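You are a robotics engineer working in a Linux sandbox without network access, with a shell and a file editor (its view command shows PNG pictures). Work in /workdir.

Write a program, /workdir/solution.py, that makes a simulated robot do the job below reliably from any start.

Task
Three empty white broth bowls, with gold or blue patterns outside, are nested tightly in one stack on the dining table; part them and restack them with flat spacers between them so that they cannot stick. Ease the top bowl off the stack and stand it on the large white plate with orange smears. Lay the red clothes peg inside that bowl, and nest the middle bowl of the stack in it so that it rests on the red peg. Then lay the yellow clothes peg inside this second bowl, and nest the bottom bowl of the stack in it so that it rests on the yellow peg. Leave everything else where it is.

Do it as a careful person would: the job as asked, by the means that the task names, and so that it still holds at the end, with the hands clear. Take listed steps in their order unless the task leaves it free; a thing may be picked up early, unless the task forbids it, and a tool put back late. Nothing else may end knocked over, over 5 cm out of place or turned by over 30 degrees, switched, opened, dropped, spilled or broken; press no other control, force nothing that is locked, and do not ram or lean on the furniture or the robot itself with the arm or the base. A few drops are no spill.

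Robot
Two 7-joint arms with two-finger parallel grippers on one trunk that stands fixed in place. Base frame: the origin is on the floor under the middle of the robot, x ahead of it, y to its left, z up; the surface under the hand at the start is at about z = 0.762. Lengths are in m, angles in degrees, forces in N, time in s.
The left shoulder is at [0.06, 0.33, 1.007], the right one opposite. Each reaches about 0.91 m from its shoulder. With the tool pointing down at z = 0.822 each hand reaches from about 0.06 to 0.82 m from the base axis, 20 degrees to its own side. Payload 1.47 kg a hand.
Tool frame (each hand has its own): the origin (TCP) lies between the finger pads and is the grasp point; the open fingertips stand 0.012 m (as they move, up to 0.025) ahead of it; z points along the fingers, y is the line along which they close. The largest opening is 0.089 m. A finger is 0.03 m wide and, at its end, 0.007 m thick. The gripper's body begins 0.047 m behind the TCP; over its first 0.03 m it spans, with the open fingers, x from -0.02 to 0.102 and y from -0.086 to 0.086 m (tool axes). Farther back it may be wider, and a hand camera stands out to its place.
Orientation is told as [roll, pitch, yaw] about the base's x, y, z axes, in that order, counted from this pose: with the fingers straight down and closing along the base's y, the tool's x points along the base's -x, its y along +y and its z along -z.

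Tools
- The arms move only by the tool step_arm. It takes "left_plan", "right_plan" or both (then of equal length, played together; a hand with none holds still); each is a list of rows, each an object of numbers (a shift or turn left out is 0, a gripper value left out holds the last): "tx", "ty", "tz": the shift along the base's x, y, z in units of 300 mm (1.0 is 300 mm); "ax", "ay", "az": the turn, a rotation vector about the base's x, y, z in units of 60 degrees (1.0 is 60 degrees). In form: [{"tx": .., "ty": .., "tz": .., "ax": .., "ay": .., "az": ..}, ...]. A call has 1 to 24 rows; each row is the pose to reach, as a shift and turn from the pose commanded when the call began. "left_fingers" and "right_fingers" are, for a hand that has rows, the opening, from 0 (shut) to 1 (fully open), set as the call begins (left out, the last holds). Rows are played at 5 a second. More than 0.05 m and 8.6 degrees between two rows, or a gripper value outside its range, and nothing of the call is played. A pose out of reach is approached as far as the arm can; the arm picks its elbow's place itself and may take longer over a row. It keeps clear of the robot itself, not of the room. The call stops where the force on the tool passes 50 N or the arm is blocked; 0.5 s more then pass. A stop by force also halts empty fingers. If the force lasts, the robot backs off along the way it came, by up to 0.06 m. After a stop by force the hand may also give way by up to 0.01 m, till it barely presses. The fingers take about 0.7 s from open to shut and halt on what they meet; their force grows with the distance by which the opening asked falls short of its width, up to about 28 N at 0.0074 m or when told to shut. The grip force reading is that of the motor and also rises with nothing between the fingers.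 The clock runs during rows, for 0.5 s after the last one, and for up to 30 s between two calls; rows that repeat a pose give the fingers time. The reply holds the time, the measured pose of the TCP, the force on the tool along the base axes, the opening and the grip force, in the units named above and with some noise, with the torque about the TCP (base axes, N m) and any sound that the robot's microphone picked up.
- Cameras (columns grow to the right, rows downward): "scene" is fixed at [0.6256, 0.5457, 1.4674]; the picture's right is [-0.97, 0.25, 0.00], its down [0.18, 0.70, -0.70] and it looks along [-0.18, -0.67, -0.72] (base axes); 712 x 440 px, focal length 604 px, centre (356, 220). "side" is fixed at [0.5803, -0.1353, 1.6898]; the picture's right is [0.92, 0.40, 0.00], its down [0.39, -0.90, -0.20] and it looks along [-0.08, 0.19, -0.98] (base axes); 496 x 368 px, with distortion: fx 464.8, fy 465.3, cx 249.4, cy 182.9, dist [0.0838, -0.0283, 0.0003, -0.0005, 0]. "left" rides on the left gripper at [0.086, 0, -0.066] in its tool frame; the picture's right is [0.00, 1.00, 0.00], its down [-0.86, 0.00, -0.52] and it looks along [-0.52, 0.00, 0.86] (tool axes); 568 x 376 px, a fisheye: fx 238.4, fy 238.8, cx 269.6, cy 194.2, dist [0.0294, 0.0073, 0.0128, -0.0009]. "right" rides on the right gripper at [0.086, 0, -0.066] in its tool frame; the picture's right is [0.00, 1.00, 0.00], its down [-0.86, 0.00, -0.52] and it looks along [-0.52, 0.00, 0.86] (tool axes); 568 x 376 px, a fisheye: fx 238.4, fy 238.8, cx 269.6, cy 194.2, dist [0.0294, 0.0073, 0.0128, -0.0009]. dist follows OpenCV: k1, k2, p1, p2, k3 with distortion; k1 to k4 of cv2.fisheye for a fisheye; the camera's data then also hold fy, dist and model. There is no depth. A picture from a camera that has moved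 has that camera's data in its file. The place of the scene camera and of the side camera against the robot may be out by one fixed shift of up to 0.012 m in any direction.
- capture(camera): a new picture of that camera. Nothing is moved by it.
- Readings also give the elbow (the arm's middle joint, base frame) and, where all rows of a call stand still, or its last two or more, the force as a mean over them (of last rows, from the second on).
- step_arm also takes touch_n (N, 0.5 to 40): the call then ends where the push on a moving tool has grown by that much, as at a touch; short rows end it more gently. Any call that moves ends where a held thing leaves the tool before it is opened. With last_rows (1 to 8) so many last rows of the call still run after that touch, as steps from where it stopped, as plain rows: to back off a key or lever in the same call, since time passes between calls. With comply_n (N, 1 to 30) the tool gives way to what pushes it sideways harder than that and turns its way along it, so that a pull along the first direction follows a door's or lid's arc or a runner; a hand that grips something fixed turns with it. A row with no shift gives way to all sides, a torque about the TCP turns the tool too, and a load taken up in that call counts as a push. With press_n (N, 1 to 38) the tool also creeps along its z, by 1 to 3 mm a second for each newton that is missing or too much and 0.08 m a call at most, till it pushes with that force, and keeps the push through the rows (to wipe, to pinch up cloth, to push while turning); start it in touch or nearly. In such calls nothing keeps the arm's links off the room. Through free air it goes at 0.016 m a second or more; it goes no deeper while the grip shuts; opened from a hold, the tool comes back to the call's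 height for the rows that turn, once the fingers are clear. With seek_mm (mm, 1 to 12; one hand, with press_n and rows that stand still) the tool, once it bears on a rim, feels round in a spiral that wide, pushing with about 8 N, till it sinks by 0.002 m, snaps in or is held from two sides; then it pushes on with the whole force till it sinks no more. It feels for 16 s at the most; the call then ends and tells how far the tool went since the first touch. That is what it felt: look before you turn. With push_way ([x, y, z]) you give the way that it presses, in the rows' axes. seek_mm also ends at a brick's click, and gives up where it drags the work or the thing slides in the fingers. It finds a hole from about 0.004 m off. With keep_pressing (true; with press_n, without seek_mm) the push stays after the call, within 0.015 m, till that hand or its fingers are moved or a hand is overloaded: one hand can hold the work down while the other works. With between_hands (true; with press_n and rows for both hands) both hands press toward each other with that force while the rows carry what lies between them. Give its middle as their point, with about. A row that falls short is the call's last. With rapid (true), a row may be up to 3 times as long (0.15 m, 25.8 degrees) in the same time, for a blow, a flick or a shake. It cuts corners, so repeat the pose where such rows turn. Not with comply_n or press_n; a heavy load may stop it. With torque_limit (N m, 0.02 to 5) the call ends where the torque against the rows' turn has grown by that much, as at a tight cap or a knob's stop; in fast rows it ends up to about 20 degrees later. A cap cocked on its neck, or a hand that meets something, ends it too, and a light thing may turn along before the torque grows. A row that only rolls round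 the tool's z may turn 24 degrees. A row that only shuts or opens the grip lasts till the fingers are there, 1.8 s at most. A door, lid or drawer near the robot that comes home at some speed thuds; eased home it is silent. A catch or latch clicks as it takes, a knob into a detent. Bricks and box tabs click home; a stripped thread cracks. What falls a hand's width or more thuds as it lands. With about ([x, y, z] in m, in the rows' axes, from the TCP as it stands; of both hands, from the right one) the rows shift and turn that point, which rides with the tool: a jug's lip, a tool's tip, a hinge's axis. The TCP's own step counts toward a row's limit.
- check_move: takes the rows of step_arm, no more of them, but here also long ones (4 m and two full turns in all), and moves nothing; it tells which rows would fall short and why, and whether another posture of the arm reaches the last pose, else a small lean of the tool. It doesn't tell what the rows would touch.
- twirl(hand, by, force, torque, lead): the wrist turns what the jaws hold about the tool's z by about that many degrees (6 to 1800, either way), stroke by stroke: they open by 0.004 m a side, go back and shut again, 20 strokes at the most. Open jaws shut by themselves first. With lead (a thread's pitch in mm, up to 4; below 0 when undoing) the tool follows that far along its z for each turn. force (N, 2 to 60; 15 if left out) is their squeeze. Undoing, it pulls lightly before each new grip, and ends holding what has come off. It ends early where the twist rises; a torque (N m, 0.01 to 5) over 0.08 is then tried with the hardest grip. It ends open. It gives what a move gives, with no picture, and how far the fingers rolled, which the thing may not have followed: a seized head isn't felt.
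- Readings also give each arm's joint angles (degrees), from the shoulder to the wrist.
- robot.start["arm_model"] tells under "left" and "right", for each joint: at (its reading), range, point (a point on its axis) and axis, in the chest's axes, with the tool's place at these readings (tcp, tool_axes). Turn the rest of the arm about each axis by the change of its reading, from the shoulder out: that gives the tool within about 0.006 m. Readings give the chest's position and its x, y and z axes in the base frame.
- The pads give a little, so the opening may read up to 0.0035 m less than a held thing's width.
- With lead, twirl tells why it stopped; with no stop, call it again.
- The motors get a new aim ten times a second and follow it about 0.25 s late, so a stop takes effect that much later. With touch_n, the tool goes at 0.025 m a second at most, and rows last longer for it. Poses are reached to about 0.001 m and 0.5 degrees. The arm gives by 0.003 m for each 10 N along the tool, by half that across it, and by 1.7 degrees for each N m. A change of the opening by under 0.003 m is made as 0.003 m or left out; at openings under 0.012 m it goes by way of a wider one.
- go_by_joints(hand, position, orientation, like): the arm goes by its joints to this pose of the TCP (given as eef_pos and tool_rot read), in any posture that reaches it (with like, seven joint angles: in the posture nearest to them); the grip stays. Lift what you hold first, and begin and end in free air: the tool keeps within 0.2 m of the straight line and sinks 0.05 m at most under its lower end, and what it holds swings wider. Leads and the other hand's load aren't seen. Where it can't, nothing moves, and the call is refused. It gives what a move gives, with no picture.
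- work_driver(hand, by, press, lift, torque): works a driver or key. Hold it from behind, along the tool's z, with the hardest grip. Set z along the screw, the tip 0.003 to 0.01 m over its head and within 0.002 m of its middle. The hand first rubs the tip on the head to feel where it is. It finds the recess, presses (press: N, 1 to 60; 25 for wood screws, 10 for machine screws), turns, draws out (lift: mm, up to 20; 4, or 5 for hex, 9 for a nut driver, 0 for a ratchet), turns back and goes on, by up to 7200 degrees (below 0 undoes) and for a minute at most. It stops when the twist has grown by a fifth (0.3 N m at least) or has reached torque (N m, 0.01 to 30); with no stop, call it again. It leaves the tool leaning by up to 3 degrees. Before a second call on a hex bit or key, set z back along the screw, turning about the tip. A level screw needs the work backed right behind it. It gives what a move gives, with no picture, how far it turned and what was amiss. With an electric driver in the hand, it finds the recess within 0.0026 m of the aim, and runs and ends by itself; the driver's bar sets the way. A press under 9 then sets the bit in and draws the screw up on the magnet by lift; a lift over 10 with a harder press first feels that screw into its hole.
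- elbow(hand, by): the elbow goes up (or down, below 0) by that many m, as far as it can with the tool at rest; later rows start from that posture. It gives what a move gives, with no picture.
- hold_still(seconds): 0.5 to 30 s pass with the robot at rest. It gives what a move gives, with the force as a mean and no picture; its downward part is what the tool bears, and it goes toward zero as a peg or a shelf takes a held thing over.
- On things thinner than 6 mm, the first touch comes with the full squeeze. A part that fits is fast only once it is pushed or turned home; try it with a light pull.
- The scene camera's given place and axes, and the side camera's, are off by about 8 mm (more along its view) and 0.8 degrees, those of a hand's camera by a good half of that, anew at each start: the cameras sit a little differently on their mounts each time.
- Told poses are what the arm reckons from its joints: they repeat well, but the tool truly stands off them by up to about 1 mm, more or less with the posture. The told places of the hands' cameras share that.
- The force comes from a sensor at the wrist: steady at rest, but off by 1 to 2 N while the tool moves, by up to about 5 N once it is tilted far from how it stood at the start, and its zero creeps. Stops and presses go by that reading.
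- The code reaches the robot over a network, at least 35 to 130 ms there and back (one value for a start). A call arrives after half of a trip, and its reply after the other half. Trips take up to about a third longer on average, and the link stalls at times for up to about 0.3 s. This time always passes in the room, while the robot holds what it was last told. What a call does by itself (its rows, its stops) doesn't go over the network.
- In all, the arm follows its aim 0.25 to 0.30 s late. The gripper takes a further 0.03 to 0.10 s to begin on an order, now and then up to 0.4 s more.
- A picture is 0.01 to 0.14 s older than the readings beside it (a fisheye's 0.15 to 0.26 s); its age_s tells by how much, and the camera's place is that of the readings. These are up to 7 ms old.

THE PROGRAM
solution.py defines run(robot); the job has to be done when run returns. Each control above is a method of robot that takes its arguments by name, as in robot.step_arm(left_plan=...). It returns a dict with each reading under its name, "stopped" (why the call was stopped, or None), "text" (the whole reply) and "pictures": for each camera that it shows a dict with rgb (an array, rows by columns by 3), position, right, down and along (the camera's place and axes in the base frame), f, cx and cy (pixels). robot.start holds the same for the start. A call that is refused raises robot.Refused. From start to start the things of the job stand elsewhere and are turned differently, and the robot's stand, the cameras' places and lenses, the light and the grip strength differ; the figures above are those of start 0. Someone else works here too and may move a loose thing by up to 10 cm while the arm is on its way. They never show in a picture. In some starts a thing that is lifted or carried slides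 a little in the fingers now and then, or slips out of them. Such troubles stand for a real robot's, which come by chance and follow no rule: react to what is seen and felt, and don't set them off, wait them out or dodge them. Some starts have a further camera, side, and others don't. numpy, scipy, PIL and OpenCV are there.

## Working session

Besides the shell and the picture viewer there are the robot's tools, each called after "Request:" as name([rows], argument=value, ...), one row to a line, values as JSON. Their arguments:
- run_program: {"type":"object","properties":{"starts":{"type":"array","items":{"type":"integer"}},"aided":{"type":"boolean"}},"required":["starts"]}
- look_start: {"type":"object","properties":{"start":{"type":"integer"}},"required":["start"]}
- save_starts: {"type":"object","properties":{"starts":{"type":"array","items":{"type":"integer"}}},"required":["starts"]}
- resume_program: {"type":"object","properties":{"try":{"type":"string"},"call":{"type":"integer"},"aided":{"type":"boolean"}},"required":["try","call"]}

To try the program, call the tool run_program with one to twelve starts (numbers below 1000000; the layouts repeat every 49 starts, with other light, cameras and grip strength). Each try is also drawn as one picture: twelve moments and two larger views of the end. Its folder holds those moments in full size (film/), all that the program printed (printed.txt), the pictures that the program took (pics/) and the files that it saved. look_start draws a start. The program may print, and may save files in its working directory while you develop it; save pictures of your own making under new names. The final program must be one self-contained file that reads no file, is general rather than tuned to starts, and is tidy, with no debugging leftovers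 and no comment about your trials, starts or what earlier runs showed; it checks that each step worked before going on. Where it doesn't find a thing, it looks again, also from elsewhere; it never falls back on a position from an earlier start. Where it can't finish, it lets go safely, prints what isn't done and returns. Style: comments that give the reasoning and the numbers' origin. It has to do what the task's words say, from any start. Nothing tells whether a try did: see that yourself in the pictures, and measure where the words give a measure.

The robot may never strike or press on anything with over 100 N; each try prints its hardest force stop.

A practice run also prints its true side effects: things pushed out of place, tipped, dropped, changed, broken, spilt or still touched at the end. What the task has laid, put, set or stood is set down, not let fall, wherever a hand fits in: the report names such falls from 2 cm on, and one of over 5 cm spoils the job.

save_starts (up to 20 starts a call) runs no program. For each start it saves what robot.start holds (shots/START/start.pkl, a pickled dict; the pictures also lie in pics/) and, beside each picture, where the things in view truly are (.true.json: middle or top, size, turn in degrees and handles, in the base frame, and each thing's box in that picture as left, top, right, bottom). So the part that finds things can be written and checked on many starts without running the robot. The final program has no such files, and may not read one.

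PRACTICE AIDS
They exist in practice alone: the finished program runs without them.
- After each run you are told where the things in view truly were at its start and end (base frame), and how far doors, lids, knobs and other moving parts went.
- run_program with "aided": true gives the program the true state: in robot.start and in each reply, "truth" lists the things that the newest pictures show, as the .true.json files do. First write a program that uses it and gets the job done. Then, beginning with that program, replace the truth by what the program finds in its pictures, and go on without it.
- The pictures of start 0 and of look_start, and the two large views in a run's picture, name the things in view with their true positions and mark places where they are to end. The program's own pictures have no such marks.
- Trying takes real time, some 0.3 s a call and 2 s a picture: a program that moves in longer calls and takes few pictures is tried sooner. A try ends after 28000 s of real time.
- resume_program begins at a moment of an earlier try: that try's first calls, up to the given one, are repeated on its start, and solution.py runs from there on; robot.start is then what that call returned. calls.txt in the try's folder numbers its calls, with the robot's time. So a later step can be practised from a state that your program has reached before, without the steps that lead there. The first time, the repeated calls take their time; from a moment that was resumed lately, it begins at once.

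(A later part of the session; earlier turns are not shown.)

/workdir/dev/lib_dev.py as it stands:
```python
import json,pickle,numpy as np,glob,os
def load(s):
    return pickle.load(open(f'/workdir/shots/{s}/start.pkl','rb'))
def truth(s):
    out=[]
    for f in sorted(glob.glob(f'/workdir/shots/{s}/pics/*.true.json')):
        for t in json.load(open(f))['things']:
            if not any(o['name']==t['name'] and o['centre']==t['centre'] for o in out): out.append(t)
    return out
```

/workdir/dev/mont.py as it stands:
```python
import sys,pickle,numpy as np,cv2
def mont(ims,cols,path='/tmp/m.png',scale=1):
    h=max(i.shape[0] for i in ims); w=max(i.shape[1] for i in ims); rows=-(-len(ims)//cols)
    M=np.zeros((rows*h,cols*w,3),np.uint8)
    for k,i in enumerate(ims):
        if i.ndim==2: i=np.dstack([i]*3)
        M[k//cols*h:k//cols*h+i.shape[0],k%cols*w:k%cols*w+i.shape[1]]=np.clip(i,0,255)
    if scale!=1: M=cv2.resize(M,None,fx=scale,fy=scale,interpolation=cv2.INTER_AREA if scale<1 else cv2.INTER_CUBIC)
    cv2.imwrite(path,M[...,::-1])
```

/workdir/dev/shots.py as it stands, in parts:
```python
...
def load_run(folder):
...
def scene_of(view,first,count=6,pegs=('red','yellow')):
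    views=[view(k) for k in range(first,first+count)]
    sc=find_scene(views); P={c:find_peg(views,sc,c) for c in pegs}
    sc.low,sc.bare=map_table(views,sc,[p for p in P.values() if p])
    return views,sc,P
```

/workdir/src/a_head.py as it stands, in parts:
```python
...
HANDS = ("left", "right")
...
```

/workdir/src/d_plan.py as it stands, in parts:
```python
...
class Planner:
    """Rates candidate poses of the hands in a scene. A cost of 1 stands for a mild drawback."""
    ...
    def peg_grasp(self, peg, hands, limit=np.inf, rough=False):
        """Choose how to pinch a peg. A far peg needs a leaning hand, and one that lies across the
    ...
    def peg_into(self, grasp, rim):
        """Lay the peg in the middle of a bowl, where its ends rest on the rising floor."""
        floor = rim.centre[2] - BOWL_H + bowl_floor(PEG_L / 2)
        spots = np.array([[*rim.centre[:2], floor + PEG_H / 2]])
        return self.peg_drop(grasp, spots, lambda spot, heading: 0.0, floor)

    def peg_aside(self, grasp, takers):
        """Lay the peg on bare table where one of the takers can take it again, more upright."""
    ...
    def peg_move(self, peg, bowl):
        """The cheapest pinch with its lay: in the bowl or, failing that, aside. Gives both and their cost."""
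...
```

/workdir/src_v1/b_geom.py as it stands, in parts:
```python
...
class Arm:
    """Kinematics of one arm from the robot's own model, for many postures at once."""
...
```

```bash
cd /workdir && cut -c1-150 runs/018_start22/log.txt | grep -v "fit #"
```

```text
  27 SCENE #0+6 e[-0.9,-0.3,-1.5]t0.2/0 plate e[-0.1,-0.0,0.5]t0.0/0 mug [901,-19] 231 | B[545,-148,821]t0y-135 B[545,-148,810]t0y-135 B[545,-148,798]
       red e[-1.3,0.6,0.5] 1 [0.97, 0.9, 0.88]
       yellow e[-1.3,1.7,0.5] 0 [0.84, 0.82, 0.77]
  27 MOVE BOWL step 0
       plan r c1.0 cl24 lean20 w27 at[544,-230,871] -90.0 1 0.0085
  51   shut 0.0049 [-1.6  1.8 -0.2]
  58   shut 0.0075 [ 1.2 -1.5  0. ]
  61   taken w 0.0075 F [-0.2  0.  -2.3] rib -103.0
       to r c0.0 cl24 lean20 w27 at[699,-83,853]
  68   carried z 0.9452 w 0.0075 B[719,-3,894]t0y-138 B[546,-147,810]t0y-136 B[546,-147,798]t0y-136 P[838,76,766]h171t0 P[559,21,766]h135t0 L[718,-3,7
  81   touch 0.0 F [ 0.1 -0.1 -1.3] w 0.0072
 110 SCENE #13+6 e[-0.3,0.2,-1.6]t0.3/0 e[0.1,0.1,-0.7]t0.1/0 plate e[-0.2,0.0,0.5]t0.0/0 mug [901,-19] 231 | B[718,-5,802]t0y-136 B[546,-147,810]t0y-
       red e[-1.4,0.6,0.5] 1 [0.98, 0.88, 0.86]
       yellow e[-1.4,1.7,0.5] 0 [0.89, 0.85, 0.76]
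 110 MOVE PEG step 1
       slide l c0.3 cl24 lean32 w0 at[839,90,797] [0,15,0]
 127   shut 0.0 [0.  0.2 0.2]
 138   touch -1.5 F [0.  0.2 0.9] w 0.0
 140   slid B[718,-5,802]t0y-136 B[546,-147,810]t0y-136 B[546,-147,798]t0y-136 P[839,88,766]h171t0 P[559,21,766]h135t0 L[718,-3,771] M[891,-33,815]
 169 SCENE #19+6 e[-0.2,0.2,-1.5]t0.4/0 e[0.1,0.1,-0.6]t0.1/0 plate e[-0.3,0.0,0.5]t0.0/0 mug [901,-19] 231 | B[718,-5,802]t0y-136 B[546,-147,810]t0y-
       red e[-0.6,1.1,0.5] 1 [0.94, 0.91, 0.85]
       yellow e[-1.4,1.6,0.5] 0 [0.86, 0.81, 0.76]
 169 MOVE PEG step 1
       pinch l c5.6 cl16 lean52 w56 at[844,95,789] h307 l52 a14
 193   touch 0.6 F [0.1 0.3 0.5] w 0.0557
 196   shut 0.0145 [0.2 0.  2.9]
 196   taken w 0.0145 B[718,-5,802]t0y-136 B[546,-147,810]t0y-136 B[546,-147,798]t0y-136 P[844,96,766]h130t0 P[559,21,766]h135t0 L[718,-3,771] M[891,-
       to l c6.0 cl8 lean40 w24 at[723,-11,811]
 200   carried z 0.8894 w 0.0145 B[718,-5,802]t0y-136 B[546,-147,810]t0y-136 B[546,-147,798]t0y-136 P[719,-6,864]h130t11 P[559,21,766]h135t0 L[718,-3,
       overhang 5.0
 208   touch 0.4 F [0.2 0.2 0.7] w 0.0145
 238 SCENE #27+6 e[-0.2,0.3,-1.7]t0.3/0 e[0.2,0.2,-0.7]t0.2/0 plate e[-0.2,0.1,0.5]t0.0/0 mug [901,-19] 231 | B[718,-5,802]t0y-136 B[546,-147,810]t0y-
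       red e[-1.0,1.6,-0.6] -1 [0.95, 0.82, 0.76]
       yellow e[-1.6,2.0,0.5] -0 [0.85, 0.85, 0.77]
 238 MOVE BOWL step 2
       plan r c1.1 cl24 lean20 w27 at[527,-227,860] -103.0 1 0.0085
 262   shut 0.0072 [0.4 0.6 0.5]
 265   taken w 0.0072 F [ 0.3 -0.1 -1.8] rib -103.0
       to r c0.0 cl24 lean19 w27 at[700,-85,875]
 272   carried z 0.9397 w 0.0075 B[718,-5,802]t0y-136 B[719,-6,888]t1y-136 B[543,-147,798]t0y-134 P[716,-3,783]h129t7 P[559,21,766]h135t0 L[718,-3,771
 284   touch 0.7 F [ 0.3 -0.1 -1.3] w 0.0072
 316 SCENE #39+6 e[-0.1,-0.3,-0.8]t0.2/0 e[-0.2,0.3,-1.2]t5.5/6 plate e[-0.2,0.1,0.5]t0.0/0 mug [901,-19] 231 | B[718,-5,802]t0y-136 B[718,-5,824]t6y-
       yellow e[-1.3,1.7,0.5] -0 [0.87, 0.86, 0.76]
 316 MOVE PEG step 3
       slide l c0.0 cl24 lean4 w0 at[550,14,796] [0,-15,0]
 336   shut 0.0 [ 0.   0.1 -0.4]
 346   touch 0.3 F [0.4 0.7 0.6] w 0.0
 347   slid B[718,-5,802]t0y-136 B[718,-5,824]t6y-136 B[543,-147,798]t0y-134 P[716,-3,782]h129t6 P[559,11,766]h135t0 L[718,-3,771] M[891,-33,815]
 375 SCENE #45+6 e[-0.3,-0.2,-0.8]t0.2/0 e[-0.2,0.3,-1.0]t5.5/6 plate e[-0.2,0.1,0.5]t0.0/0 mug [901,-19] 231 | B[718,-5,802]t0y-136 B[718,-5,824]t6y-
       yellow e[-1.1,0.9,0.5] 0 [0.91, 0.86, 0.76]
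 375 MOVE PEG step 3
       slide l c0.0 cl22 lean4 w0 at[550,3,796] [0,-15,0]
 397   shut 0.0 [-0.1  0.   0. ]
 408   touch 0.2 F [0.4 0.8 0.6] w 0.0
 409   slid B[718,-5,802]t0y-136 B[718,-5,824]t6y-136 B[543,-147,798]t0y-134 P[716,-3,782]h129t6 P[560,-3,766]h135t0 L[718,-3,771] M[891,-33,815]
 437 SCENE #51+6 e[-0.1,-0.2,-0.7]t0.1/0 e[-0.2,0.3,-1.2]t5.6/6 plate e[-0.2,0.1,0.5]t0.0/0 mug [901,-19] 231 | B[718,-5,802]t0y-136 B[718,-5,824]t6y-
       yellow e[-0.7,1.3,0.5] 0 [0.93, 0.9, 0.79]
 437 MOVE PEG step 3
       slide r c0.0 cl24 lean4 w0 at[557,-11,796] [-15,0,0]
 462   shut 0.0 [ 0.2  0.  -0.3]
 473   touch 0.6 F [-0.3 -0.4  1.5] w 0.0
 474   slid B[718,-5,802]t0y-136 B[718,-5,824]t6y-136 B[543,-147,798]t0y-134 P[716,-3,782]h129t6 P[543,-3,766]h135t0 L[718,-3,771] M[891,-33,815]
 503 SCENE #57+6 e[-0.2,-0.3,-0.8]t0.2/0 e[-0.3,0.3,-1.1]t5.5/6 plate e[-0.3,-0.0,0.5]t0.0/0 mug [901,-18] 231 | B[718,-5,802]t0y-136 B[718,-5,824]t6y
       yellow e[-0.6,1.4,0.5] 0 [0.93, 0.9, 0.78]
 503 MOVE PEG step 3
       slide r c0.0 cl20 lean4 w0 at[542,-12,796] [0,-15,0]
 526   shut 0.0 [ 0.2  0.  -0.3]
 537   touch 0.7 F [0.2 0.1 1.9] w 0.0
 538   slid B[718,-5,802]t0y-136 B[718,-5,824]t6y-136 B[543,-147,798]t0y-134 P[716,-3,782]h129t6 P[543,-16,766]h135t0 L[718,-3,771] M[891,-33,815]
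 567 SCENE #63+6 e[-0.3,-0.2,-0.7]t0.1/0 e[-0.2,0.4,-1.0]t5.4/6 plate e[-0.3,0.1,0.5]t0.0/0 mug [901,-18] 231 | B[718,-5,802]t0y-136 B[718,-5,824]t6y-
       yellow e[-0.5,0.9,0.5] 0 [0.95, 0.83, 0.74]
 567 MOVE PEG step 3
       slide r c0.0 cl20 lean4 w0 at[545,-13,795] [0,-15,0]
 588   shut 0.0 [-0.1 -0.5 -0.2]
 599   touch 0.4 F [-0.2  0.3  1.9] w 0.0
 600   slid B[718,-5,802]t0y-136 B[718,-5,824]t6y-136 B[543,-147,798]t0y-134 P[716,-3,782]h129t6 P[542,-30,766]h135t1 L[718,-3,771] M[891,-33,815]
 629 SCENE #69+6 e[-0.2,-0.1,-0.7]t0.1/0 e[-0.3,0.4,-1.1]t5.4/6 plate e[-0.3,0.2,0.5]t0.0/0 mug [901,-19] 231 | B[718,-5,802]t0y-136 B[718,-5,824]t6y-
       yellow e[-0.3,1.0,0.5] -1 [0.93, 0.85, 0.72]
 629 MOVE PEG step 3
       slide r c0.0 cl18 lean4 w0 at[543,-33,795] [-15,0,0]
 654   shut 0.0 [ 0.  -0.3 -0.4]
 665   touch 0.4 F [0.2 0.2 2.3] w 0.0
 666   slid B[718,-5,802]t0y-136 B[718,-5,824]t6y-136 B[543,-147,798]t0y-134 P[716,-3,782]h129t6 P[527,-30,766]h135t0 L[718,-3,771] M[891,-33,815]
 696 SCENE #75+6 e[-0.4,-0.2,-0.7]t0.2/0 e[-0.3,0.4,-1.2]t5.5/6 plate e[-0.4,0.0,0.5]t0.0/0 mug [901,-18] 231 | B[718,-5,802]t0y-136 B[718,-5,824]t6y-
       yellow e[-1.2,1.8,0.5] -1 [0.93, 0.85, 0.72]
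 696 MOVE PEG step 3
       slide r c0.0 cl18 lean4 w0 at[528,-33,795] [15,0,0]
 717   shut 0.0 [0.1 0.  0. ]
 728   touch 0.6 F [0.  0.2 2.1] w 0.0
 729   slid B[718,-5,802]t0y-136 B[718,-5,824]t6y-136 B[543,-147,798]t0y-134 P[716,-3,782]h129t6 P[538,-30,766]h135t0 L[718,-3,771] M[891,-33,815]
 757 SCENE #81+6 e[-0.1,-0.2,-0.5]t0.1/0 e[-0.3,0.3,-1.2]t5.5/6 plate e[-0.2,0.0,0.5]t0.0/0 mug [901,-18] 231 | B[718,-5,802]t0y-136 B[718,-5,824]t6y-
       yellow e[-0.7,1.3,0.5] -1 [0.95, 0.87, 0.75]
 757 MOVE PEG step 3
       slide r c0.0 cl18 lean4 w0 at[539,-32,795] [-15,0,0]
 780   shut 0.0 [ 0.3 -0.2  0. ]
 791   touch 0.5 F [-0.1  0.1  2.7] w 0.0
 793   slid B[718,-5,802]t0y-136 B[718,-5,824]t6y-136 B[543,-147,798]t0y-134 P[716,-3,782]h129t6 P[526,-30,766]h135t0 L[718,-3,771] M[891,-33,815]
 822 SCENE #87+6 e[-0.2,-0.1,-0.8]t0.2/0 e[-0.3,0.4,-1.3]t5.5/6 plate e[-0.3,0.2,0.5]t0.0/0 mug [901,-18] 231 | B[718,-5,802]t0y-136 B[718,-5,824]t6y-
       yellow e[-1.2,1.7,0.5] -1 [0.93, 0.85, 0.74]
 822 MOVE PEG step 3
       slide r c0.0 cl18 lean4 w0 at[527,-33,795] [15,0,0]
 844   shut 0.0 [-0.2  0.  -0.2]
 855   touch 0.4 F [ 0.  -0.4  2.5] w 0.0
 856   slid B[718,-5,802]t0y-136 B[718,-5,824]t6y-136 B[543,-147,798]t0y-134 P[716,-3,782]h129t6 P[538,-32,767]h135t1 L[718,-3,771] M[891,-33,815]
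 884 SCENE #93+6 e[-0.3,-0.2,-0.6]t0.2/0 e[-0.3,0.4,-1.1]t5.5/6 plate e[-0.3,0.0,0.5]t0.0/0 mug [901,-19] 231 | B[718,-5,802]t0y-136 B[718,-5,824]t6y-
       yellow e[-0.6,0.4,0.5] -1 [0.95, 0.86, 0.74]
 884 MOVE PEG step 3
       slide r c0.0 cl19 lean4 w0 at[541,-28,795] [-15,0,0]
 908   shut 0.0 [ 0.2 -0.1 -0.1]
 918   touch 0.4 F [0.3 0.1 2.4] w 0.0
 920   slid B[718,-5,802]t0y-136 B[718,-5,824]t6y-136 B[543,-147,798]t0y-134 P[716,-3,782]h129t6 P[523,-31,766]h135t1 L[718,-3,771] M[891,-33,815]
 949 SCENE #99+6 e[-0.3,-0.3,-0.8]t0.2/0 e[-0.4,0.3,-1.3]t5.5/6 plate e[-0.4,0.0,0.5]t0.0/0 mug [901,-19] 231 | B[718,-5,802]t0y-136 B[718,-5,824]t6y-
       yellow e[-0.9,0.5,0.5] -1 [0.97, 0.87, 0.75]
 949 MOVE PEG step 3
       slide r c0.0 cl20 lean4 w0 at[525,-28,795] [15,0,0]
 969   shut 0.0 [0.4 0.4 0. ]
 979   touch 0.3 F [ 0.5 -0.6  2.2] w 0.0
 981   slid B[718,-5,802]t0y-136 B[718,-5,824]t6y-136 B[543,-147,798]t0y-134 P[716,-3,782]h129t6 P[538,-32,766]h135t0 L[718,-3,771] M[891,-33,815]
1011 SCENE #105+6 e[-0.3,-0.2,-0.8]t0.2/0 e[-0.3,0.3,-1.2]t5.5/6 plate e[-0.2,0.0,0.5]t0.0/0 mug [901,-19] 231 | B[718,-5,802]t0y-136 B[718,-5,824]t6y
       yellow e[-0.3,1.1,0.5] -1 [0.99, 0.87, 0.75]
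1011 MOVE PEG step 3
       slide r c0.0 cl19 lean4 w0 at[540,-28,795] [-15,0,0]
1032   shut 0.0 [-0.1 -0.2  0. ]
1043   touch 0.5 F [ 0.4 -0.8  2.7] w 0.0
1044   slid B[718,-5,802]t0y-136 B[718,-5,824]t6y-136 B[543,-147,798]t0y-134 P[716,-3,782]h129t6 P[528,-32,766]h135t1 L[718,-3,771] M[891,-33,815]
1073 SCENE #111+6 e[-0.2,-0.3,-0.8]t0.2/0 e[-0.2,0.2,-1.3]t5.5/6 plate e[-0.3,-0.1,0.5]t0.0/0 mug [901,-19] 231 | B[718,-5,802]t0y-136 B[718,-5,824]t6
       yellow e[-1.0,1.0,0.5] -1 [0.96, 0.86, 0.74]
1073 MOVE PEG step 3
       slide r c0.0 cl19 lean4 w0 at[531,-29,795] [0,15,0]
1094   shut 0.0 [-0.3  0.2  0.1]
1105   touch 0.2 F [ 0.5 -0.6  2.5] w 0.0
1106   slid B[718,-5,802]t0y-136 B[718,-5,824]t6y-136 B[543,-147,798]t0y-134 P[716,-3,782]h129t6 P[527,-22,766]h135t0 L[718,-3,771] M[891,-33,815]
1136 SCENE #117+6 e[-0.3,-0.0,-0.8]t0.2/0 e[-0.3,0.5,-1.2]t5.6/6 plate e[-0.3,0.1,0.5]t0.0/0 mug [901,-19] 231 | B[718,-5,802]t0y-136 B[718,-5,824]t6y
       yellow e[-0.5,1.5,0.5] 0 [0.94, 0.86, 0.74]
1136 MOVE PEG step 3
       pinch r c0.3 cl17 lean12 w40 at[529,-22,790] h308 l12 a7
1162   touch 0.4 F [ 0.7 -0.3  2.6] w 0.0403
1165   shut 0.0139 [ 0.2 -0.1  0.2]
1165   taken w 0.0139 B[718,-5,802]t0y-136 B[718,-5,824]t6y-136 B[543,-147,798]t0y-134 P[716,-3,782]h129t6 P[528,-21,767]h128t1 L[718,-3,771] M[891,-3
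       to r c2.1 cl12 lean12 w24 at[723,-6,827]
1172   carried z 0.9113 w 0.0139 B[718,-5,802]t0y-136 B[718,-5,824]t6y-136 B[543,-147,798]t0y-134 P[716,-3,782]h129t6 P[721,-6,886]h17t0 L[718,-3,771]
       overhang 0.5
1180   touch 4.1 F [ 0.1 -1.   2.2] w 0.0139
1211 SCENE #125+6 e[-0.2,-0.2,-0.8]t0.2/0 e[-0.1,0.9,-0.3]t5.6/6 plate e[-0.2,0.1,0.5]t0.0/0 mug [901,-19] 231 | B[718,-5,802]t0y-136 B[718,-5,823]t6y
       yellow e[-0.7,0.1,-0.0] -0 [0.83, 0.81, 0.77]
1211 MOVE BOWL step 4
       plan r c1.0 cl24 lean20 w27 at[525,-226,845] -103.0 1 0.012
1237   shut 0.0067 [ 0.  -0.3 -0.3]
1246   shut 0.0075 [ 0.3 -0.4  0. ]
1250   taken w 0.0075 F [ 0.8 -0.9 -0.6] rib -96.0
       to r c0.0 cl24 lean19 w27 at[702,-85,892]
1257   carried z 0.9635 w 0.0075 B[718,-5,802]t0y-136 B[718,-5,823]t6y-136 B[722,-8,915]t0y-138 P[717,-3,782]h130t6 P[721,-7,804]h18t2 L[718,-3,771] M
1270   touch -0.8 F [ 0.7 -0.3  0.7] w 0.0075
1300 SCENE #138+6 e[0.1,-0.1,-1.3]t1.6/1 plate e[-0.3,0.1,0.5]t0.0/0 mug [901,-19] 231 | B[718,-5,802]t0y-136 B[717,-5,823]t6y-136 B[720,-7,845]t1y-13
1300 END 1721s real B[718,-5,802]t0y-136 B[717,-5,823]t6y-136 B[720,-7,845]t1y-137 P[717,-3,782]h130t6 P[720,-7,804]h19t1 L[718,-3,771] 
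```

View /workdir/runs/018_start47/film.png

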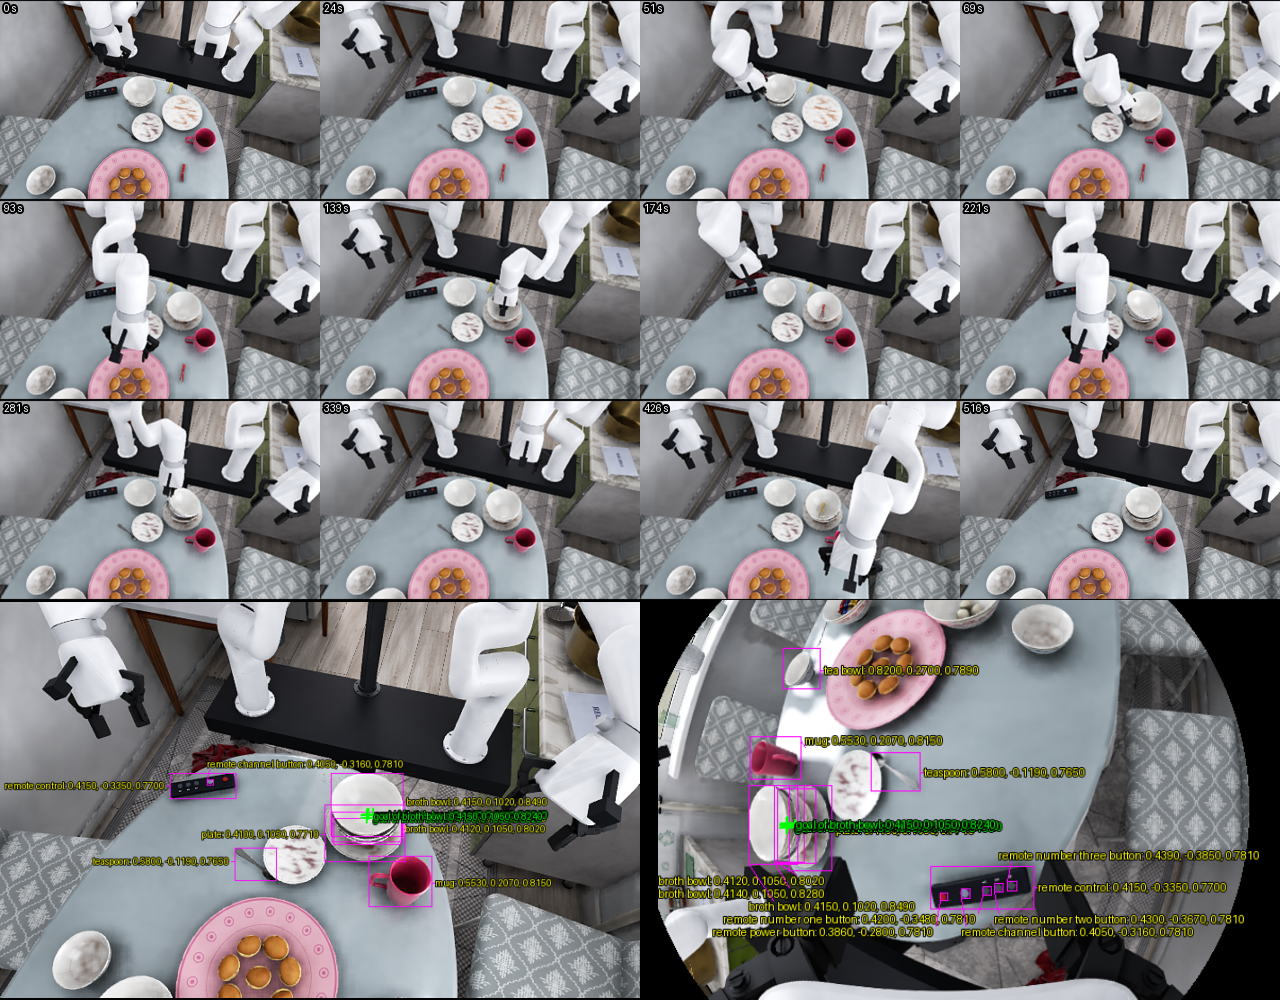

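```bash
cd /workdir && cat dev/shots.py; cat dev/offl.py
```

```text
import sys,pickle,glob,os; sys.path.insert(0,'/workdir/dev')
from vis import *
def load_run(folder):
    D=pickle.load(open(folder+'/shots.pkl','rb'))
    files=sorted(f for f in glob.glob(folder+'/pics/*.png') if not os.path.basename(f).startswith('000_'))
    d=Driver(Fake(D['start']))
    def view(n):
        v=D['views'][n]; d.now=v['now']
        rgb=cv2.imread(files[n])[...,::-1]
        w=View(rgb,cam_of(v['pic']).corrected(D['errors'][v['hand']]),d.spheres()); w.raw=rgb; w.hand=v['hand']; w.truth=v['now'].get('truth'); w.pose=d.pose(v['hand']); w.now=v['now']
        return w
    return D,view,len(files)
def draw(im,view,ring,kind=BOWL,col=(255,0,0),s=1,n=90):
    a=np.linspace(0,2*np.pi,n,endpoint=False)
    P=view.camera.project(ring.centre-kind.depth*ring.axis+kind.radius*ring.outward(a))
    for p in P:
        if np.abs(p).max()<2000: cv2.circle(im,tuple(np.rint(((p+0.5)*s-0.5)*16).astype(int)),16,col,-1,cv2.LINE_AA,4)
def big(view,s=2):
    return np.ascontiguousarray(cv2.resize(view.raw,None,fx=s,fy=s,interpolation=cv2.INTER_CUBIC))
def scene_of(view,first,count=6,pegs=('red','yellow')):
    views=[view(k) for k in range(first,first+count)]
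    sc=find_scene(views); P={c:find_peg(views,sc,c) for c in pegs}
    sc.low,sc.bare=map_table(views,sc,[p for p in P.values() if p])
    return views,sc,P
import sys,pickle,time; sys.path.insert(0,'dev')
from lib_dev import load,truth
exec(''.join(open(f'src/{n}.py').read() for n in ('a_head','b_geom','d_plan')))
np.set_printoptions(precision=3,suppress=True,linewidth=200)
def true_scene(s):
    T=truth(s); pl=[t for t in T if t['name']=='plate'][0]; a=np.radians(pl['yaw']+90)
    Q=turn(a*UP); P=np.array([*pl['centre'][:2],0])
    G=area_points(0); L=(G-P)@Q
    mask=(gap(L,[0.125,-0.14,0])<0.076)|(gap(L,[0.40,-0.125,0])<0.16)|(gap(L,[0.005,-0.44,0])<0.05)
    sc=Scene(plate=Ring(P+(TABLE+PLATE_H)*UP),mug=Ring(P+Q@[0.1398,0.1191,TABLE+MUG_H]),handle=a+np.radians(-80),low=distance_transform_edt(~mask)*CELL)
    b=[t for t in T if t['name']=='broth bowl'][0]; S=np.array([*b['centre'][:2],0])
    pg=sorted([t for t in T if t['name']=='clothes peg'],key=lambda t:-((np.array(t['centre'])-P)@Q)[0])
    pegs=[Peg(np.array([*t['centre'][:2],TABLE+PEG_H/2]),np.radians(t['yaw']+90)) for t in pg]
    m=mask|(gap(G,P)<0.1)|(gap(G,S)<0.08)|(gap(G,sc.mug.centre)<0.045)
    for g in pegs: m|=gap(G,g.centre)<0.036
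    hull=np.zeros(m.shape,np.uint8); cv2.fillConvexPoly(hull,cv2.convexHull(cv2.findNonZero(m.astype(np.uint8))),1)
    E=np.array([(62,-100),(62,80),(68,150),(85,205),(110,262),(150,305),(200,330),(260,340),(330,335),(400,310),(470,240),(490,-100)],float)
    E=P+np.c_[(252-E[:,1])*0.002,(190-E[:,0])*0.002,E[:,0]*0]@Q.T
    hull=np.zeros(m.shape,np.uint8); cv2.fillConvexPoly(hull,np.rint(np.c_[(E[:,1]-AREA_Y[0])/CELL,(E[:,0]-AREA_X[0])/CELL]).astype(np.int32),1)
    sc.true_bare=distance_transform_edt(hull)*CELL
    hull=np.zeros(m.shape,np.uint8); cv2.fillConvexPoly(hull,cv2.convexHull(cv2.findNonZero(m.astype(np.uint8))),1)
    sc.bare=(distance_transform_edt(hull)-distance_transform_edt(1-hull))*CELL+0.035
    def bowls(k): return tuple([Ring(S+(TABLE+BOWL_H+NESTED*i)*UP) for i in range(3-k)]+[Ring(P+(TABLE+PLATE_FLOOR+BOWL_H+SPACED*i)*UP) for i in range(k)])
    return sc,pegs,bowls

def ln(p): return np.degrees(np.arccos(-p.axes[2,2]))
def fmt(p): return 'none' if p is None else f'{p.hand[0]} c{p.cost:.1f} cl{p.clearance*1000:.0f} l{ln(p):.0f} w{p.width*1000:.0f}'
def peg_story(arms,sc,peg):
    pl=Planner(arms,sc); line=''; bowl=sc.bowls[-1]
    for k in range(8):
        p,q=pl.peg_move(peg,bowl)
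        if not p or p.cost>EASY:
            r=pl.peg_drag(peg,HANDS,p.cost if p else np.inf)
            if r:
                peg=Peg(peg.centre+r[1],peg.heading); line+=f' drag({fmt(r[0])} {np.rint(r[1][:2]*1000).astype(int)})'; continue
        if not p: return line+' STUCK'
        L=p.point+(np.linspace(-0.5,0.5,7)*PEG_L-p.hold.ahead)[:,None]*level(p.hold.heading)
        r=pl.route(p.hand,p.joints,Pose(p.at,p.axes),Pose(q.at,q.axes),PEG_W,((L-p.at)@p.axes,np.full(7,0.008)),0.025)
        into=gap(q.point,bowl.centre)<0.01
        line+=f' pinch({fmt(p)}) '+('in' if into else 'aside')+f'(c{q.cost:.1f} cl{q.clearance*1000:.0f} '+(f'z{r[0].at[2]:.2f}' if r else 'NOROUTE')+')'
        if into: return line
        peg=Peg(q.point,np.arctan2(q.axes[1,1],q.axes[0,1])+np.pi/2)
    return line+' ENDLESS'
if __name__=='__main__':
  for s in (map(int,sys.argv[1:]) if sys.argv[1:] else range(49)):
    st=load(s); arms={h:Arm(st,h) for h in HANDS}; sc,pegs,bowls=true_scene(s)
    t=time.time()
    print(s,'R',peg_story(arms,replace(sc,bowls=bowls(1)).with_peg(pegs[1]),pegs[0]),'| Y',peg_story(arms,replace(sc,bowls=bowls(2)),pegs[1]),f'{time.time()-t:.0f}s',flush=True)
```

```bash
cd /workdir && cut -c1-170 runs/018_start4/log.txt | grep -v "fit #" | grep -v "^       \(red\|yellow\)"; echo; cut -c1-170 runs/018_start39/log.txt | grep -v "fit #" | grep -v "^       \(red\|yellow\)"
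```

```text
  27 SCENE #0+6 e[1.1,0.4,-0.8]t0.1/0 plate e[1.8,0.6,0.5]t0.0/0 mug [752,224] 278 | B[590,-120,821]t0y-90 B[590,-120,810]t0y-90 B[590,-120,798]t0y-90 P[921,188,766]h58t0
  27 MOVE BOWL step 0
       plan r c1.1 cl24 lean20 w27 at[591,-202,872] -90.0 1 0.0085
  52   shut 0.0075 [-1.7  0.2  0. ]
  56   taken w 0.008 F [-0.2  0.4 -2.3] rib -90.0
       to r c0.0 cl21 lean20 w27 at[612,23,854]
  64   carried z 0.9507 w 0.008 B[613,105,898]t1y-91 B[590,-120,810]t0y-91 B[590,-120,798]t0y-90 P[921,188,766]h58t0 P[480,10,766]h0t0 L[610,105,771] M[753,207,815]
  76   touch -0.1 F [-0.5  0.1 -1.9] w 0.008
 108 SCENE #12+6 e[1.6,1.0,-0.7]t0.3/0 e[1.4,0.6,0.8]t0.3/0 plate e[1.9,0.7,0.5]t0.0/0 mug [752,224] 278 | B[612,105,802]t0y-91 B[590,-120,810]t0y-91 B[590,-120,798]t0y-9
 108 MOVE PEG step 1
       slide l c9.5 cl4 lean56 w50 at[901,178,810] [0,-15,0]
 151   touch -0.5 F [0.4 0.4 0.9] w 0.0495
 152   slid B[612,105,802]t0y-91 B[590,-120,810]t0y-91 B[590,-120,798]t0y-90 P[920,175,766]h61t0 P[480,10,766]h0t0 L[610,105,771] M[753,207,815]
 180 SCENE #18+6 e[1.6,0.8,-0.8]t0.3/0 e[1.5,0.5,0.7]t0.2/0 plate e[1.8,0.7,0.5]t0.0/0 mug [752,224] 278 | B[612,105,802]t0y-91 B[590,-120,810]t0y-91 B[590,-120,798]t0y-9
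 180 MOVE PEG step 1
       slide l c8.4 cl5 lean48 w50 at[910,167,810] [-15,-15,0]
 219   touch -0.3 F [0.4 0.3 0.9] w 0.05
 221   slid B[612,105,802]t0y-91 B[590,-120,810]t0y-91 B[590,-120,798]t0y-90 P[906,164,766]h63t0 P[480,10,766]h0t0 L[610,105,771] M[753,207,815]
 251 SCENE #24+6 e[1.5,1.0,-0.8]t0.3/0 e[1.4,0.7,0.6]t0.2/0 plate e[1.8,0.8,0.5]t0.0/0 mug [752,224] 278 | B[612,105,802]t0y-91 B[590,-120,810]t0y-91 B[590,-120,798]t0y-9
 251 MOVE PEG step 1
       slide l c3.3 cl13 lean52 w0 at[887,132,799] [-45,-45,0]
 278   shut 0.0 [-0.1  0.2 -0.2]
 288   touch -1.0 F [0.5 0.3 1. ] w 0.0
 292   slid B[612,105,802]t0y-91 B[590,-120,810]t0y-91 B[590,-120,798]t0y-90 P[866,125,766]h62t0 P[480,10,766]h0t0 L[610,105,771] M[753,207,815]
 322 SCENE #30+6 e[1.6,0.9,-0.7]t0.2/0 e[1.5,0.7,0.7]t0.3/0 plate e[2.0,0.8,0.5]t0.0/0 mug [752,224] 278 | B[612,105,802]t0y-91 B[590,-120,810]t0y-91 B[590,-120,798]t0y-9
 322 MOVE PEG step 1
       slide l c0.7 cl17 lean48 w0 at[855,105,799] [-30,-15,0]
 349   shut 0.0 [ 0.1  0.  -0.1]
 360   touch -0.8 F [0.4 0.  0.5] w 0.0
 362   slid B[612,105,802]t0y-91 B[590,-120,810]t0y-91 B[590,-120,798]t0y-90 P[837,111,766]h62t0 P[480,10,766]h0t0 L[610,105,771] M[753,207,815]
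 392 SCENE #36+6 e[1.6,0.9,-0.7]t0.3/0 e[1.5,0.7,0.7]t0.3/0 plate e[2.0,0.7,0.5]t0.0/0 mug [752,224] 280 | B[612,105,802]t0y-91 B[590,-120,810]t0y-91 B[590,-120,798]t0y-9
 392 MOVE PEG step 1
       pinch l c4.8 cl15 lean52 w48 at[826,97,789] h39 l52 a-7
 420   touch 0.4 F [0.1 0.2 0.7] w 0.048
 423   shut 0.014 [-0.5  0.4  0.6]
 423   taken w 0.014 B[612,105,802]t0y-91 B[590,-120,810]t0y-91 B[590,-120,798]t0y-90 P[838,108,767]h38t1 P[480,10,766]h0t0 L[610,105,771] M[753,207,815]
       to l c4.9 cl17 lean52 w24 at[466,-52,789]
 432   carried z 0.8924 w 0.014 B[612,105,802]t0y-91 B[590,-120,810]t0y-91 B[590,-120,798]t0y-90 P[472,-66,869]h108t1 P[480,10,766]h0t0 L[610,105,771] M[753,207,815]
 439   touch 0.4 F [ 0.1 -0.1  0. ] w 0.014
 470 SCENE #42+6 e[1.6,0.8,-0.8]t0.2/0 e[1.5,0.7,0.7]t0.2/0 plate e[1.9,0.7,0.5]t0.0/0 mug [752,224] 278 | B[612,105,802]t0y-91 B[590,-120,810]t0y-91 B[590,-120,798]t0y-9
 470 MOVE PEG step 1
       pinch l c0.5 cl20 lean16 w36 at[472,-61,790] h288 l16 a0
 496   touch 0.6 F [0.1 0.1 0.3] w 0.036
 499   shut 0.014 [0.2 0.  0.1]
 499   taken w 0.014 B[612,105,802]t0y-91 B[590,-120,810]t0y-91 B[590,-120,798]t0y-90 P[474,-65,767]h108t0 P[480,10,766]h0t0 L[610,105,771] M[753,207,815]
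       to l c0.4 cl15 lean16 w24 at[613,108,807]
 503   carried z 0.8856 w 0.014 B[612,105,802]t0y-91 B[590,-120,810]t0y-91 B[590,-120,798]t0y-90 P[615,104,860]h108t0 P[480,10,766]h0t0 L[610,105,771] M[753,207,815]
       overhang 0.0
 512   touch 2.8 F [0.  0.3 0.2] w 0.014
 542 SCENE #50+6 e[1.7,1.0,-0.7]t0.3/0 e[1.6,0.6,0.6]t0.3/0 plate e[2.0,0.8,0.5]t0.0/0 mug [752,224] 278 | B[612,105,802]t0y-91 B[590,-120,810]t0y-91 B[590,-120,798]t0y-9
 542 MOVE BOWL step 2
       plan r c1.1 cl24 lean20 w27 at[592,-201,861] -90.0 1 0.0085
 570   shut 0.0075 [-0.4  1.7 -0.1]
 573   taken w 0.0075 F [ 0.7  0.3 -2.4] rib -90.0
       to r c0.0 cl24 lean20 w27 at[614,23,876]
 581   carried z 0.9397 w 0.0075 B[612,105,802]t0y-91 B[614,104,888]t1y-92 B[593,-120,798]t0y-93 P[614,104,784]h108t2 P[480,10,766]h0t0 L[610,105,771] M[753,207,815]
 592   touch -0.1 F [ 0.9  0.3 -2.4] w 0.0075
 623 SCENE #62+6 e[1.2,0.1,-0.1]t0.1/0 e[1.0,1.3,-0.2]t0.6/0 plate e[2.1,0.8,0.5]t0.0/0 mug [752,224] 278 | B[612,105,802]t0y-91 B[613,104,824]t0y-92 B[593,-120,798]t0y-9
 623 MOVE PEG step 3
       pinch l c0.2 cl18 lean4 w40 at[477,11,788] h352 l4 a0
 647   touch 0.4 F [-0.1 -0.1  0.6] w 0.0395
 650   shut 0.014 [0.2 0.1 0.3]
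 650   taken w 0.014 B[612,105,802]t0y-91 B[613,104,824]t0y-92 B[593,-120,798]t0y-93 P[614,105,783]h107t0 P[481,11,767]h172t0 L[610,105,771] M[753,207,815]
       to l c0.2 cl16 lean4 w24 at[613,106,826]
 656   carried z 0.9042 w 0.014 B[612,105,802]t0y-91 B[613,104,824]t0y-92 B[593,-120,798]t0y-93 P[614,105,783]h107t0 P[616,105,881]h152t0 L[610,105,771] M[753,207,815]
       overhang 0.5
 664   touch 2.7 F [0.  0.1 0.7] w 0.014
 696 SCENE #70+6 e[1.3,0.3,0.1]t0.1/0 e[1.2,1.4,-0.2]t1.0/0 plate e[2.1,0.9,0.5]t0.0/0 mug [752,224] 278 | B[612,105,802]t0y-91 B[613,104,824]t0y-92 B[593,-120,798]t0y-93
 696 MOVE BOWL step 4
       plan r c1.1 cl24 lean20 w27 at[594,-201,846] -90.0 1 0.012
 724   shut 0.0073 [-0.5 -0.5  0.2]
 727   taken w 0.0073 F [ 1.2  0.4 -2.7] rib -90.0
       to r c0.0 cl24 lean19 w27 at[614,24,894]
 735   carried z 0.9599 w 0.0073 B[612,105,802]t0y-91 B[613,104,824]t0y-92 B[615,104,911]t1y-95 P[614,105,783]h107t0 P[615,105,806]h152t1 L[610,105,771] M[753,207,815]
 746   touch 0.2 F [ 1.1  0.1 -2.1] w 0.0073
 778 SCENE #82+6 e[1.1,0.6,0.0]t3.8/3 plate e[2.4,1.0,0.5]t0.0/0 mug [752,224] 279 | B[612,105,802]t0y-91 B[613,104,824]t1y-93 B[613,103,846]t3y-95 P[614,105,783]h107t0 P
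 778 END 1013s real B[612,105,802]t0y-91 B[613,104,824]t1y-93 B[613,103,846]t3y-95 P[614,105,783]h107t0 P[614,105,806]h152t3 L[610,105,771] M[753,207,815]

  29 SCENE #0+6 e[-1.4,-0.4,-1.5]t0.4/0 plate e[-0.9,-0.3,0.5]t0.0/0 mug [749,272] 279 | B[590,-70,821]t0y-90 B[590,-70,810]t0y-90 B[590,-70,798]t0y-90 P[858,249,766]h127
  29 MOVE BOWL step 0
       plan r c1.2 cl24 lean20 w27 at[589,-152,871] -90.0 1 0.0085
  52   shut 0.0076 [1.2 1.3 0.3]
  55   taken w 0.0076 F [-0.4  0.1 -3.1] rib -90.0
       to r c0.0 cl21 lean20 w27 at[609,72,853]
  62   carried z 0.9517 w 0.008 B[611,153,896]t3y-89 B[589,-70,810]t0y-89 B[589,-70,798]t0y-89 P[858,249,766]h127t0 P[480,60,766]h0t0 L[610,155,771] M[753,257,815]
  75   touch 2.4 F [ 0.6  0.  -1.5] w 0.0072
 106 SCENE #12+6 e[-1.2,-0.6,-1.7]t0.3/0 e[-1.3,-0.2,-0.8]t0.4/0 plate e[-0.8,-0.4,0.5]t0.0/0 mug [749,272] 279 | B[610,155,802]t0y-87 B[589,-70,810]t0y-89 B[589,-70,798]
 106 TROUBLE the plate isn't in sight | B[610,155,802]t0y-87 B[589,-70,810]t0y-89 B[589,-70,798]t0y-89 P[858,249,766]h127t0 P[480,60,766]h0t0 L[610,155,771] M[753,257,815
 135 SCENE #12+13 e[-1.1,-0.4,-1.3]t0.2/0 e[-1.2,-0.3,-0.4]t0.3/0 plate e[-0.7,-0.5,0.5]t0.0/0 mug [750,273] 279 | B[610,155,802]t0y-87 B[589,-70,810]t0y-89 B[589,-70,798
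 135 MOVE PEG step 1
       slide l c5.1 cl9 lean56 w0 at[847,287,793] [0,45,0]
 170   shut 0.0 [0.  0.1 0.1]
 181   touch -2.9 F [0.3 0.1 0.3] w 0.0
 183   slid B[610,155,802]t0y-87 B[589,-70,810]t0y-89 B[589,-70,798]t0y-89 P[859,288,766]h126t0 P[480,60,766]h0t0 L[610,155,771] M[753,257,815]
 213 SCENE #25+6 e[-1.2,-0.6,-1.7]t0.3/0 e[-1.3,-0.2,-0.8]t0.4/0 plate e[-0.7,-0.4,0.5]t0.0/0 mug [749,272] 279 | B[610,155,802]t0y-87 B[589,-70,810]t0y-89 B[589,-70,798]
 213 MOVE PEG step 1
       slide l c0.6 cl20 lean48 w0 at[854,314,795] [0,15,0]
 231   shut 0.0 [ 0.2  0.2 -0.4]
 242   touch -3.1 F [-0.1  0.1  0.3] w 0.0
 244   slid B[610,155,802]t0y-87 B[589,-70,810]t0y-89 B[589,-70,798]t0y-89 P[859,302,766]h127t0 P[480,60,766]h0t0 L[610,155,771] M[753,257,815]
 274 SCENE #31+6 e[-1.4,-0.5,-1.7]t0.2/0 e[-1.3,-0.2,-0.6]t0.4/0 plate e[-0.8,-0.3,0.5]t0.0/0 mug [749,273] 279 | B[610,155,802]t0y-87 B[589,-70,810]t0y-89 B[589,-70,798]
 274 MOVE PEG step 1
       pinch l c4.8 cl14 lean60 w40 at[839,329,787] h300 l60 a-21
 298   touch -1.0 F [-0.1  0.4  0.6] w 0.04
 301   shut 0.014 [-0.4 -0.3 -0.2]
 301   taken w 0.014 B[610,155,802]t0y-87 B[589,-70,810]t0y-89 B[589,-70,798]t0y-89 P[856,300,768]h119t2 P[480,60,766]h0t0 L[610,155,771] M[753,257,815]
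       to l c3.0 cl22 lean60 w24 at[808,392,787]
 305   carried z 0.8041 w 0.014 B[610,155,802]t0y-87 B[589,-70,810]t0y-89 B[589,-70,798]t0y-89 P[841,381,785]h159t2 P[480,60,766]h0t0 L[610,155,771] M[753,257,815]
 308   touch -0.6 F [0.1 0.4 0.4] w 0.014
 338 SCENE #37+6 e[-1.3,-0.6,-1.9]t0.2/0 e[-1.4,-0.2,-0.9]t0.3/0 plate e[-0.8,-0.4,0.5]t0.0/0 mug [750,273] 278 | B[610,155,802]t0y-87 B[589,-70,810]t0y-89 B[589,-70,798]
 338 MOVE PEG step 1
       pinch l c0.9 cl19 lean24 w40 at[839,380,791] h347 l24 a0
 361   touch -0.7 F [ 0.2  0.3 -0.1] w 0.0404
 364   shut 0.014 [0.  0.  0.2]
 364   taken w 0.014 B[610,155,802]t0y-87 B[589,-70,810]t0y-89 B[589,-70,798]t0y-89 P[842,382,767]h167t1 P[480,60,766]h0t0 L[610,155,771] M[753,257,815]
       to l c0.6 cl17 lean18 w24 at[607,155,810]
 369   carried z 0.888 w 0.014 B[610,155,802]t0y-87 B[589,-70,810]t0y-89 B[589,-70,798]t0y-89 P[608,156,863]h167t6 P[480,60,766]h0t0 L[610,155,771] M[753,257,815]
       overhang -0.5
 377   touch 0.6 F [-0.2  0.3  0.2] w 0.014
 405 SCENE #45+6 e[-1.3,-0.6,-1.4]t0.3/0 e[-1.1,-0.3,-0.7]t0.3/0 plate e[-0.9,-0.4,0.5]t0.0/0 mug [749,273] 278 | B[610,155,802]t0y-87 B[589,-70,810]t0y-89 B[589,-70,798]
 405 MOVE BOWL step 2
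       plan r c1.2 cl24 lean20 w27 at[588,-153,860] -90.0 1 0.0085
 432   shut 0.0076 [0.3 1.1 0.4]
 436   taken w 0.0076 F [-0.3 -0.1 -3. ] rib -90.0
       to r c0.0 cl24 lean20 w27 at[609,73,875]
 443   carried z 0.9397 w 0.0076 B[610,155,802]t0y-87 B[610,153,888]t1y-89 B[587,-71,798]t0y-88 P[608,156,784]h167t3 P[480,60,766]h0t0 L[610,155,771] M[753,257,815]
 454   touch -0.5 F [-0.7  0.6 -3. ] w 0.0076
 484 SCENE #57+6 e[-1.7,-0.5,-0.7]t0.4/0 e[-1.5,-0.5,-1.7]t0.4/1 plate e[-1.0,-0.3,0.5]t0.0/0 mug [750,273] 279 | B[610,155,802]t0y-87 B[611,155,825]t1y-89 B[587,-71,798]
 484 MOVE PEG step 3
       pinch l c0.2 cl18 lean4 w40 at[474,60,788] h353 l4 a0
 510   touch -0.3 F [-0.3 -0.3  0.6] w 0.04
 513   shut 0.014 [ 0.4 -0.1  0.2]
 513   taken w 0.014 B[610,155,802]t0y-87 B[611,155,825]t1y-89 B[587,-71,798]t0y-88 P[611,155,784]h166t1 P[480,60,767]h172t0 L[610,155,771] M[753,257,815]
       to l c0.1 cl16 lean4 w24 at[608,154,826]
 518   carried z 0.9033 w 0.014 B[610,155,802]t0y-87 B[611,155,825]t1y-89 B[587,-71,798]t0y-88 P[611,155,784]h166t1 P[614,154,880]h173t1 L[610,155,771] M[753,257,815]
       overhang 4.0
 525   touch 4.2 F [-0.7 -0.2  0.3] w 0.014
 554 SCENE #65+6 e[-1.8,-0.4,-0.8]t0.4/0 e[-1.3,-0.5,-1.9]t0.3/1 plate e[-1.0,-0.3,0.5]t0.0/0 mug [749,273] 279 | B[610,155,802]t0y-87 B[611,155,825]t1y-89 B[587,-71,798]
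 554 MOVE BOWL step 4
       plan r c1.2 cl24 lean20 w27 at[585,-152,846] -90.0 1 0.012
 580   shut 0.0072 [-0.1  0.3  0.2]
 583   taken w 0.0068 F [-0.5 -0.4 -3.3] rib -90.0
       to r c0.0 cl24 lean19 w27 at[610,73,895]
 591   carried z 0.9612 w 0.0064 B[610,155,802]t0y-87 B[611,155,825]t1y-89 B[611,154,911]t2y-84 P[611,155,784]h166t1 P[611,155,806]h173t0 L[610,155,771] M[753,257,815]
 602   touch -0.9 F [-0.6  0.  -2.3] w 0.006
 632 SCENE #77+6 e[-1.0,-0.6,-2.1]t1.2/2 plate e[-1.0,-0.4,0.5]t0.0/0 mug [750,273] 279 | B[610,155,802]t0y-87 B[611,155,824]t1y-90 B[612,154,847]t2y-84 P[611,155,784]h16
 632 END 804s real B[610,155,802]t0y-87 B[611,155,824]t1y-90 B[612,154,847]t2y-84 P[611,155,784]h166t1 P[611,155,806]h173t2 L[610,155,771] M[753,257,815]
```

```bash
cd /workdir && cat dev/vis.py | head -30; cat > /tmp/b.py <<'E'
import sys; sys.path.insert(0,'/workdir/dev')
from shots import *
D,view,n=load_run('runs/018_start22')
views,sc,P=scene_of(view,39,6,('yellow',))
arms={h:Arm(D['start'],h) for h in HANDS}
pl=Planner(arms,sc); peg=P['yellow']; bowl=max(sc.bowls,key=lambda r:r.centre[2])
def fmt(p): return 'none' if p is None else f'{p.hand[0]} c{p.cost:.1f} cl{p.clearance*1000:.0f} l{np.degrees(np.arccos(-p.axes[2,2])):.0f} w{p.width*1000:.0f} {p.hold}'
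print(peg,bowl)
for h in HANDS:
    g=pl.peg_grasp(peg,[h]); print(fmt(g))
    if g:
        print('  into',fmt(pl.peg_into(g,bowl))); print('  aside',fmt(pl.peg_aside(g,list(HANDS))))
print(*map(fmt,pl.peg_move(peg,bowl)))
E
python /tmp/b.py
```

```text
import sys,pickle,time,glob; sys.path.insert(0,'/workdir/dev')
from mont import mont
exec(''.join(open(f).read() for f in sorted(glob.glob('/workdir/src/[a-e]_*.py'))))
np.set_printoptions(precision=2,suppress=True,linewidth=200)
class Fake:
    def __init__(s,start): s.start=start
def cam_of(p): return Camera(p,np.array(p['position'],float),Rotation.from_matrix(np.array([p['right'],p['down'],p['along']]).T).as_matrix())
def robot_spheres(d):
    C,R=[],[]
    for h in HANDS:
        P=d.pose(h); c,r,_=hand_spheres(round(d.width(h),3)); C.append(P.at+c@P.axes.T); R.append(r)
        c,r=d.arms[h].spheres(d.joints(h)[None]); C.append(c[0]); R.append(r)
    return np.vstack(C),np.concatenate(R)
def load_views(path,calib=True):
    D=pickle.load(open(path,'rb')); d=Driver(Fake(D['start'])); err={}
    for h in HANDS:
        V=[v for v in D['views'] if v['hand']==h]; d.now=V[0]['now']; P=d.pose(h); c=cam_of(V[0]['pic'])
        err[h]=mount_error(Camera(c.lens,P.axes.T@(c.at-P.at),P.axes.T@c.axes),[v['pic']['rgb'] for v in V],d.width(h)) if calib else np.zeros(6)
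    views=[]
    for v in D['views']:
        d.now=v['now']; w=View(v['pic']['rgb'],cam_of(v['pic']).corrected(err[v['hand']]),robot_spheres(d)); w.tag=v['tag']; w.raw=cam_of(v['pic']); w.hand=v['hand']; w.truth=v['now'].get('truth'); views.append(w)
    return views,err,D
def tr(D,name):
    return [t for t in D['views'][-1]['now']['truth'] if t['name']==name]

def truths(D):
    S=np.array([*tr(D,'broth bowl')[0]['centre'][:2],0.857]); P=np.array([*tr(D,'plate')[0]['centre'][:2],0.781]); a=np.radians(tr(D,'plate')[0]['yaw']+90); M=P*[1,1,0]+turn(a*UP)@[0.1398,0.1191,0.867]
    return S,P,M,a
Peg(centre=array([0.56, 0.02, 0.77]), heading=np.float64(2.3553930802124445)) Ring(centre=array([ 0.72, -0.01,  0.86]), axis=array([ 0.06, -0.07,  1.  ]))
l c0.2 cl18 l4 w40 Hold(heading=np.float64(5.3660860399026635), lean=np.float64(0.06981317007977318), ahead=np.float64(3.469446951953614e-18))
  into none
  aside l c0.1 cl20 l4 w24 None
r c0.1 cl24 l4 w36 Hold(heading=np.float64(2.3553930802124445), lean=np.float64(0.06981317007977318), ahead=np.float64(-3.469446951953614e-18))
  into none
  aside r c0.1 cl18 l4 w24 None
none none
```

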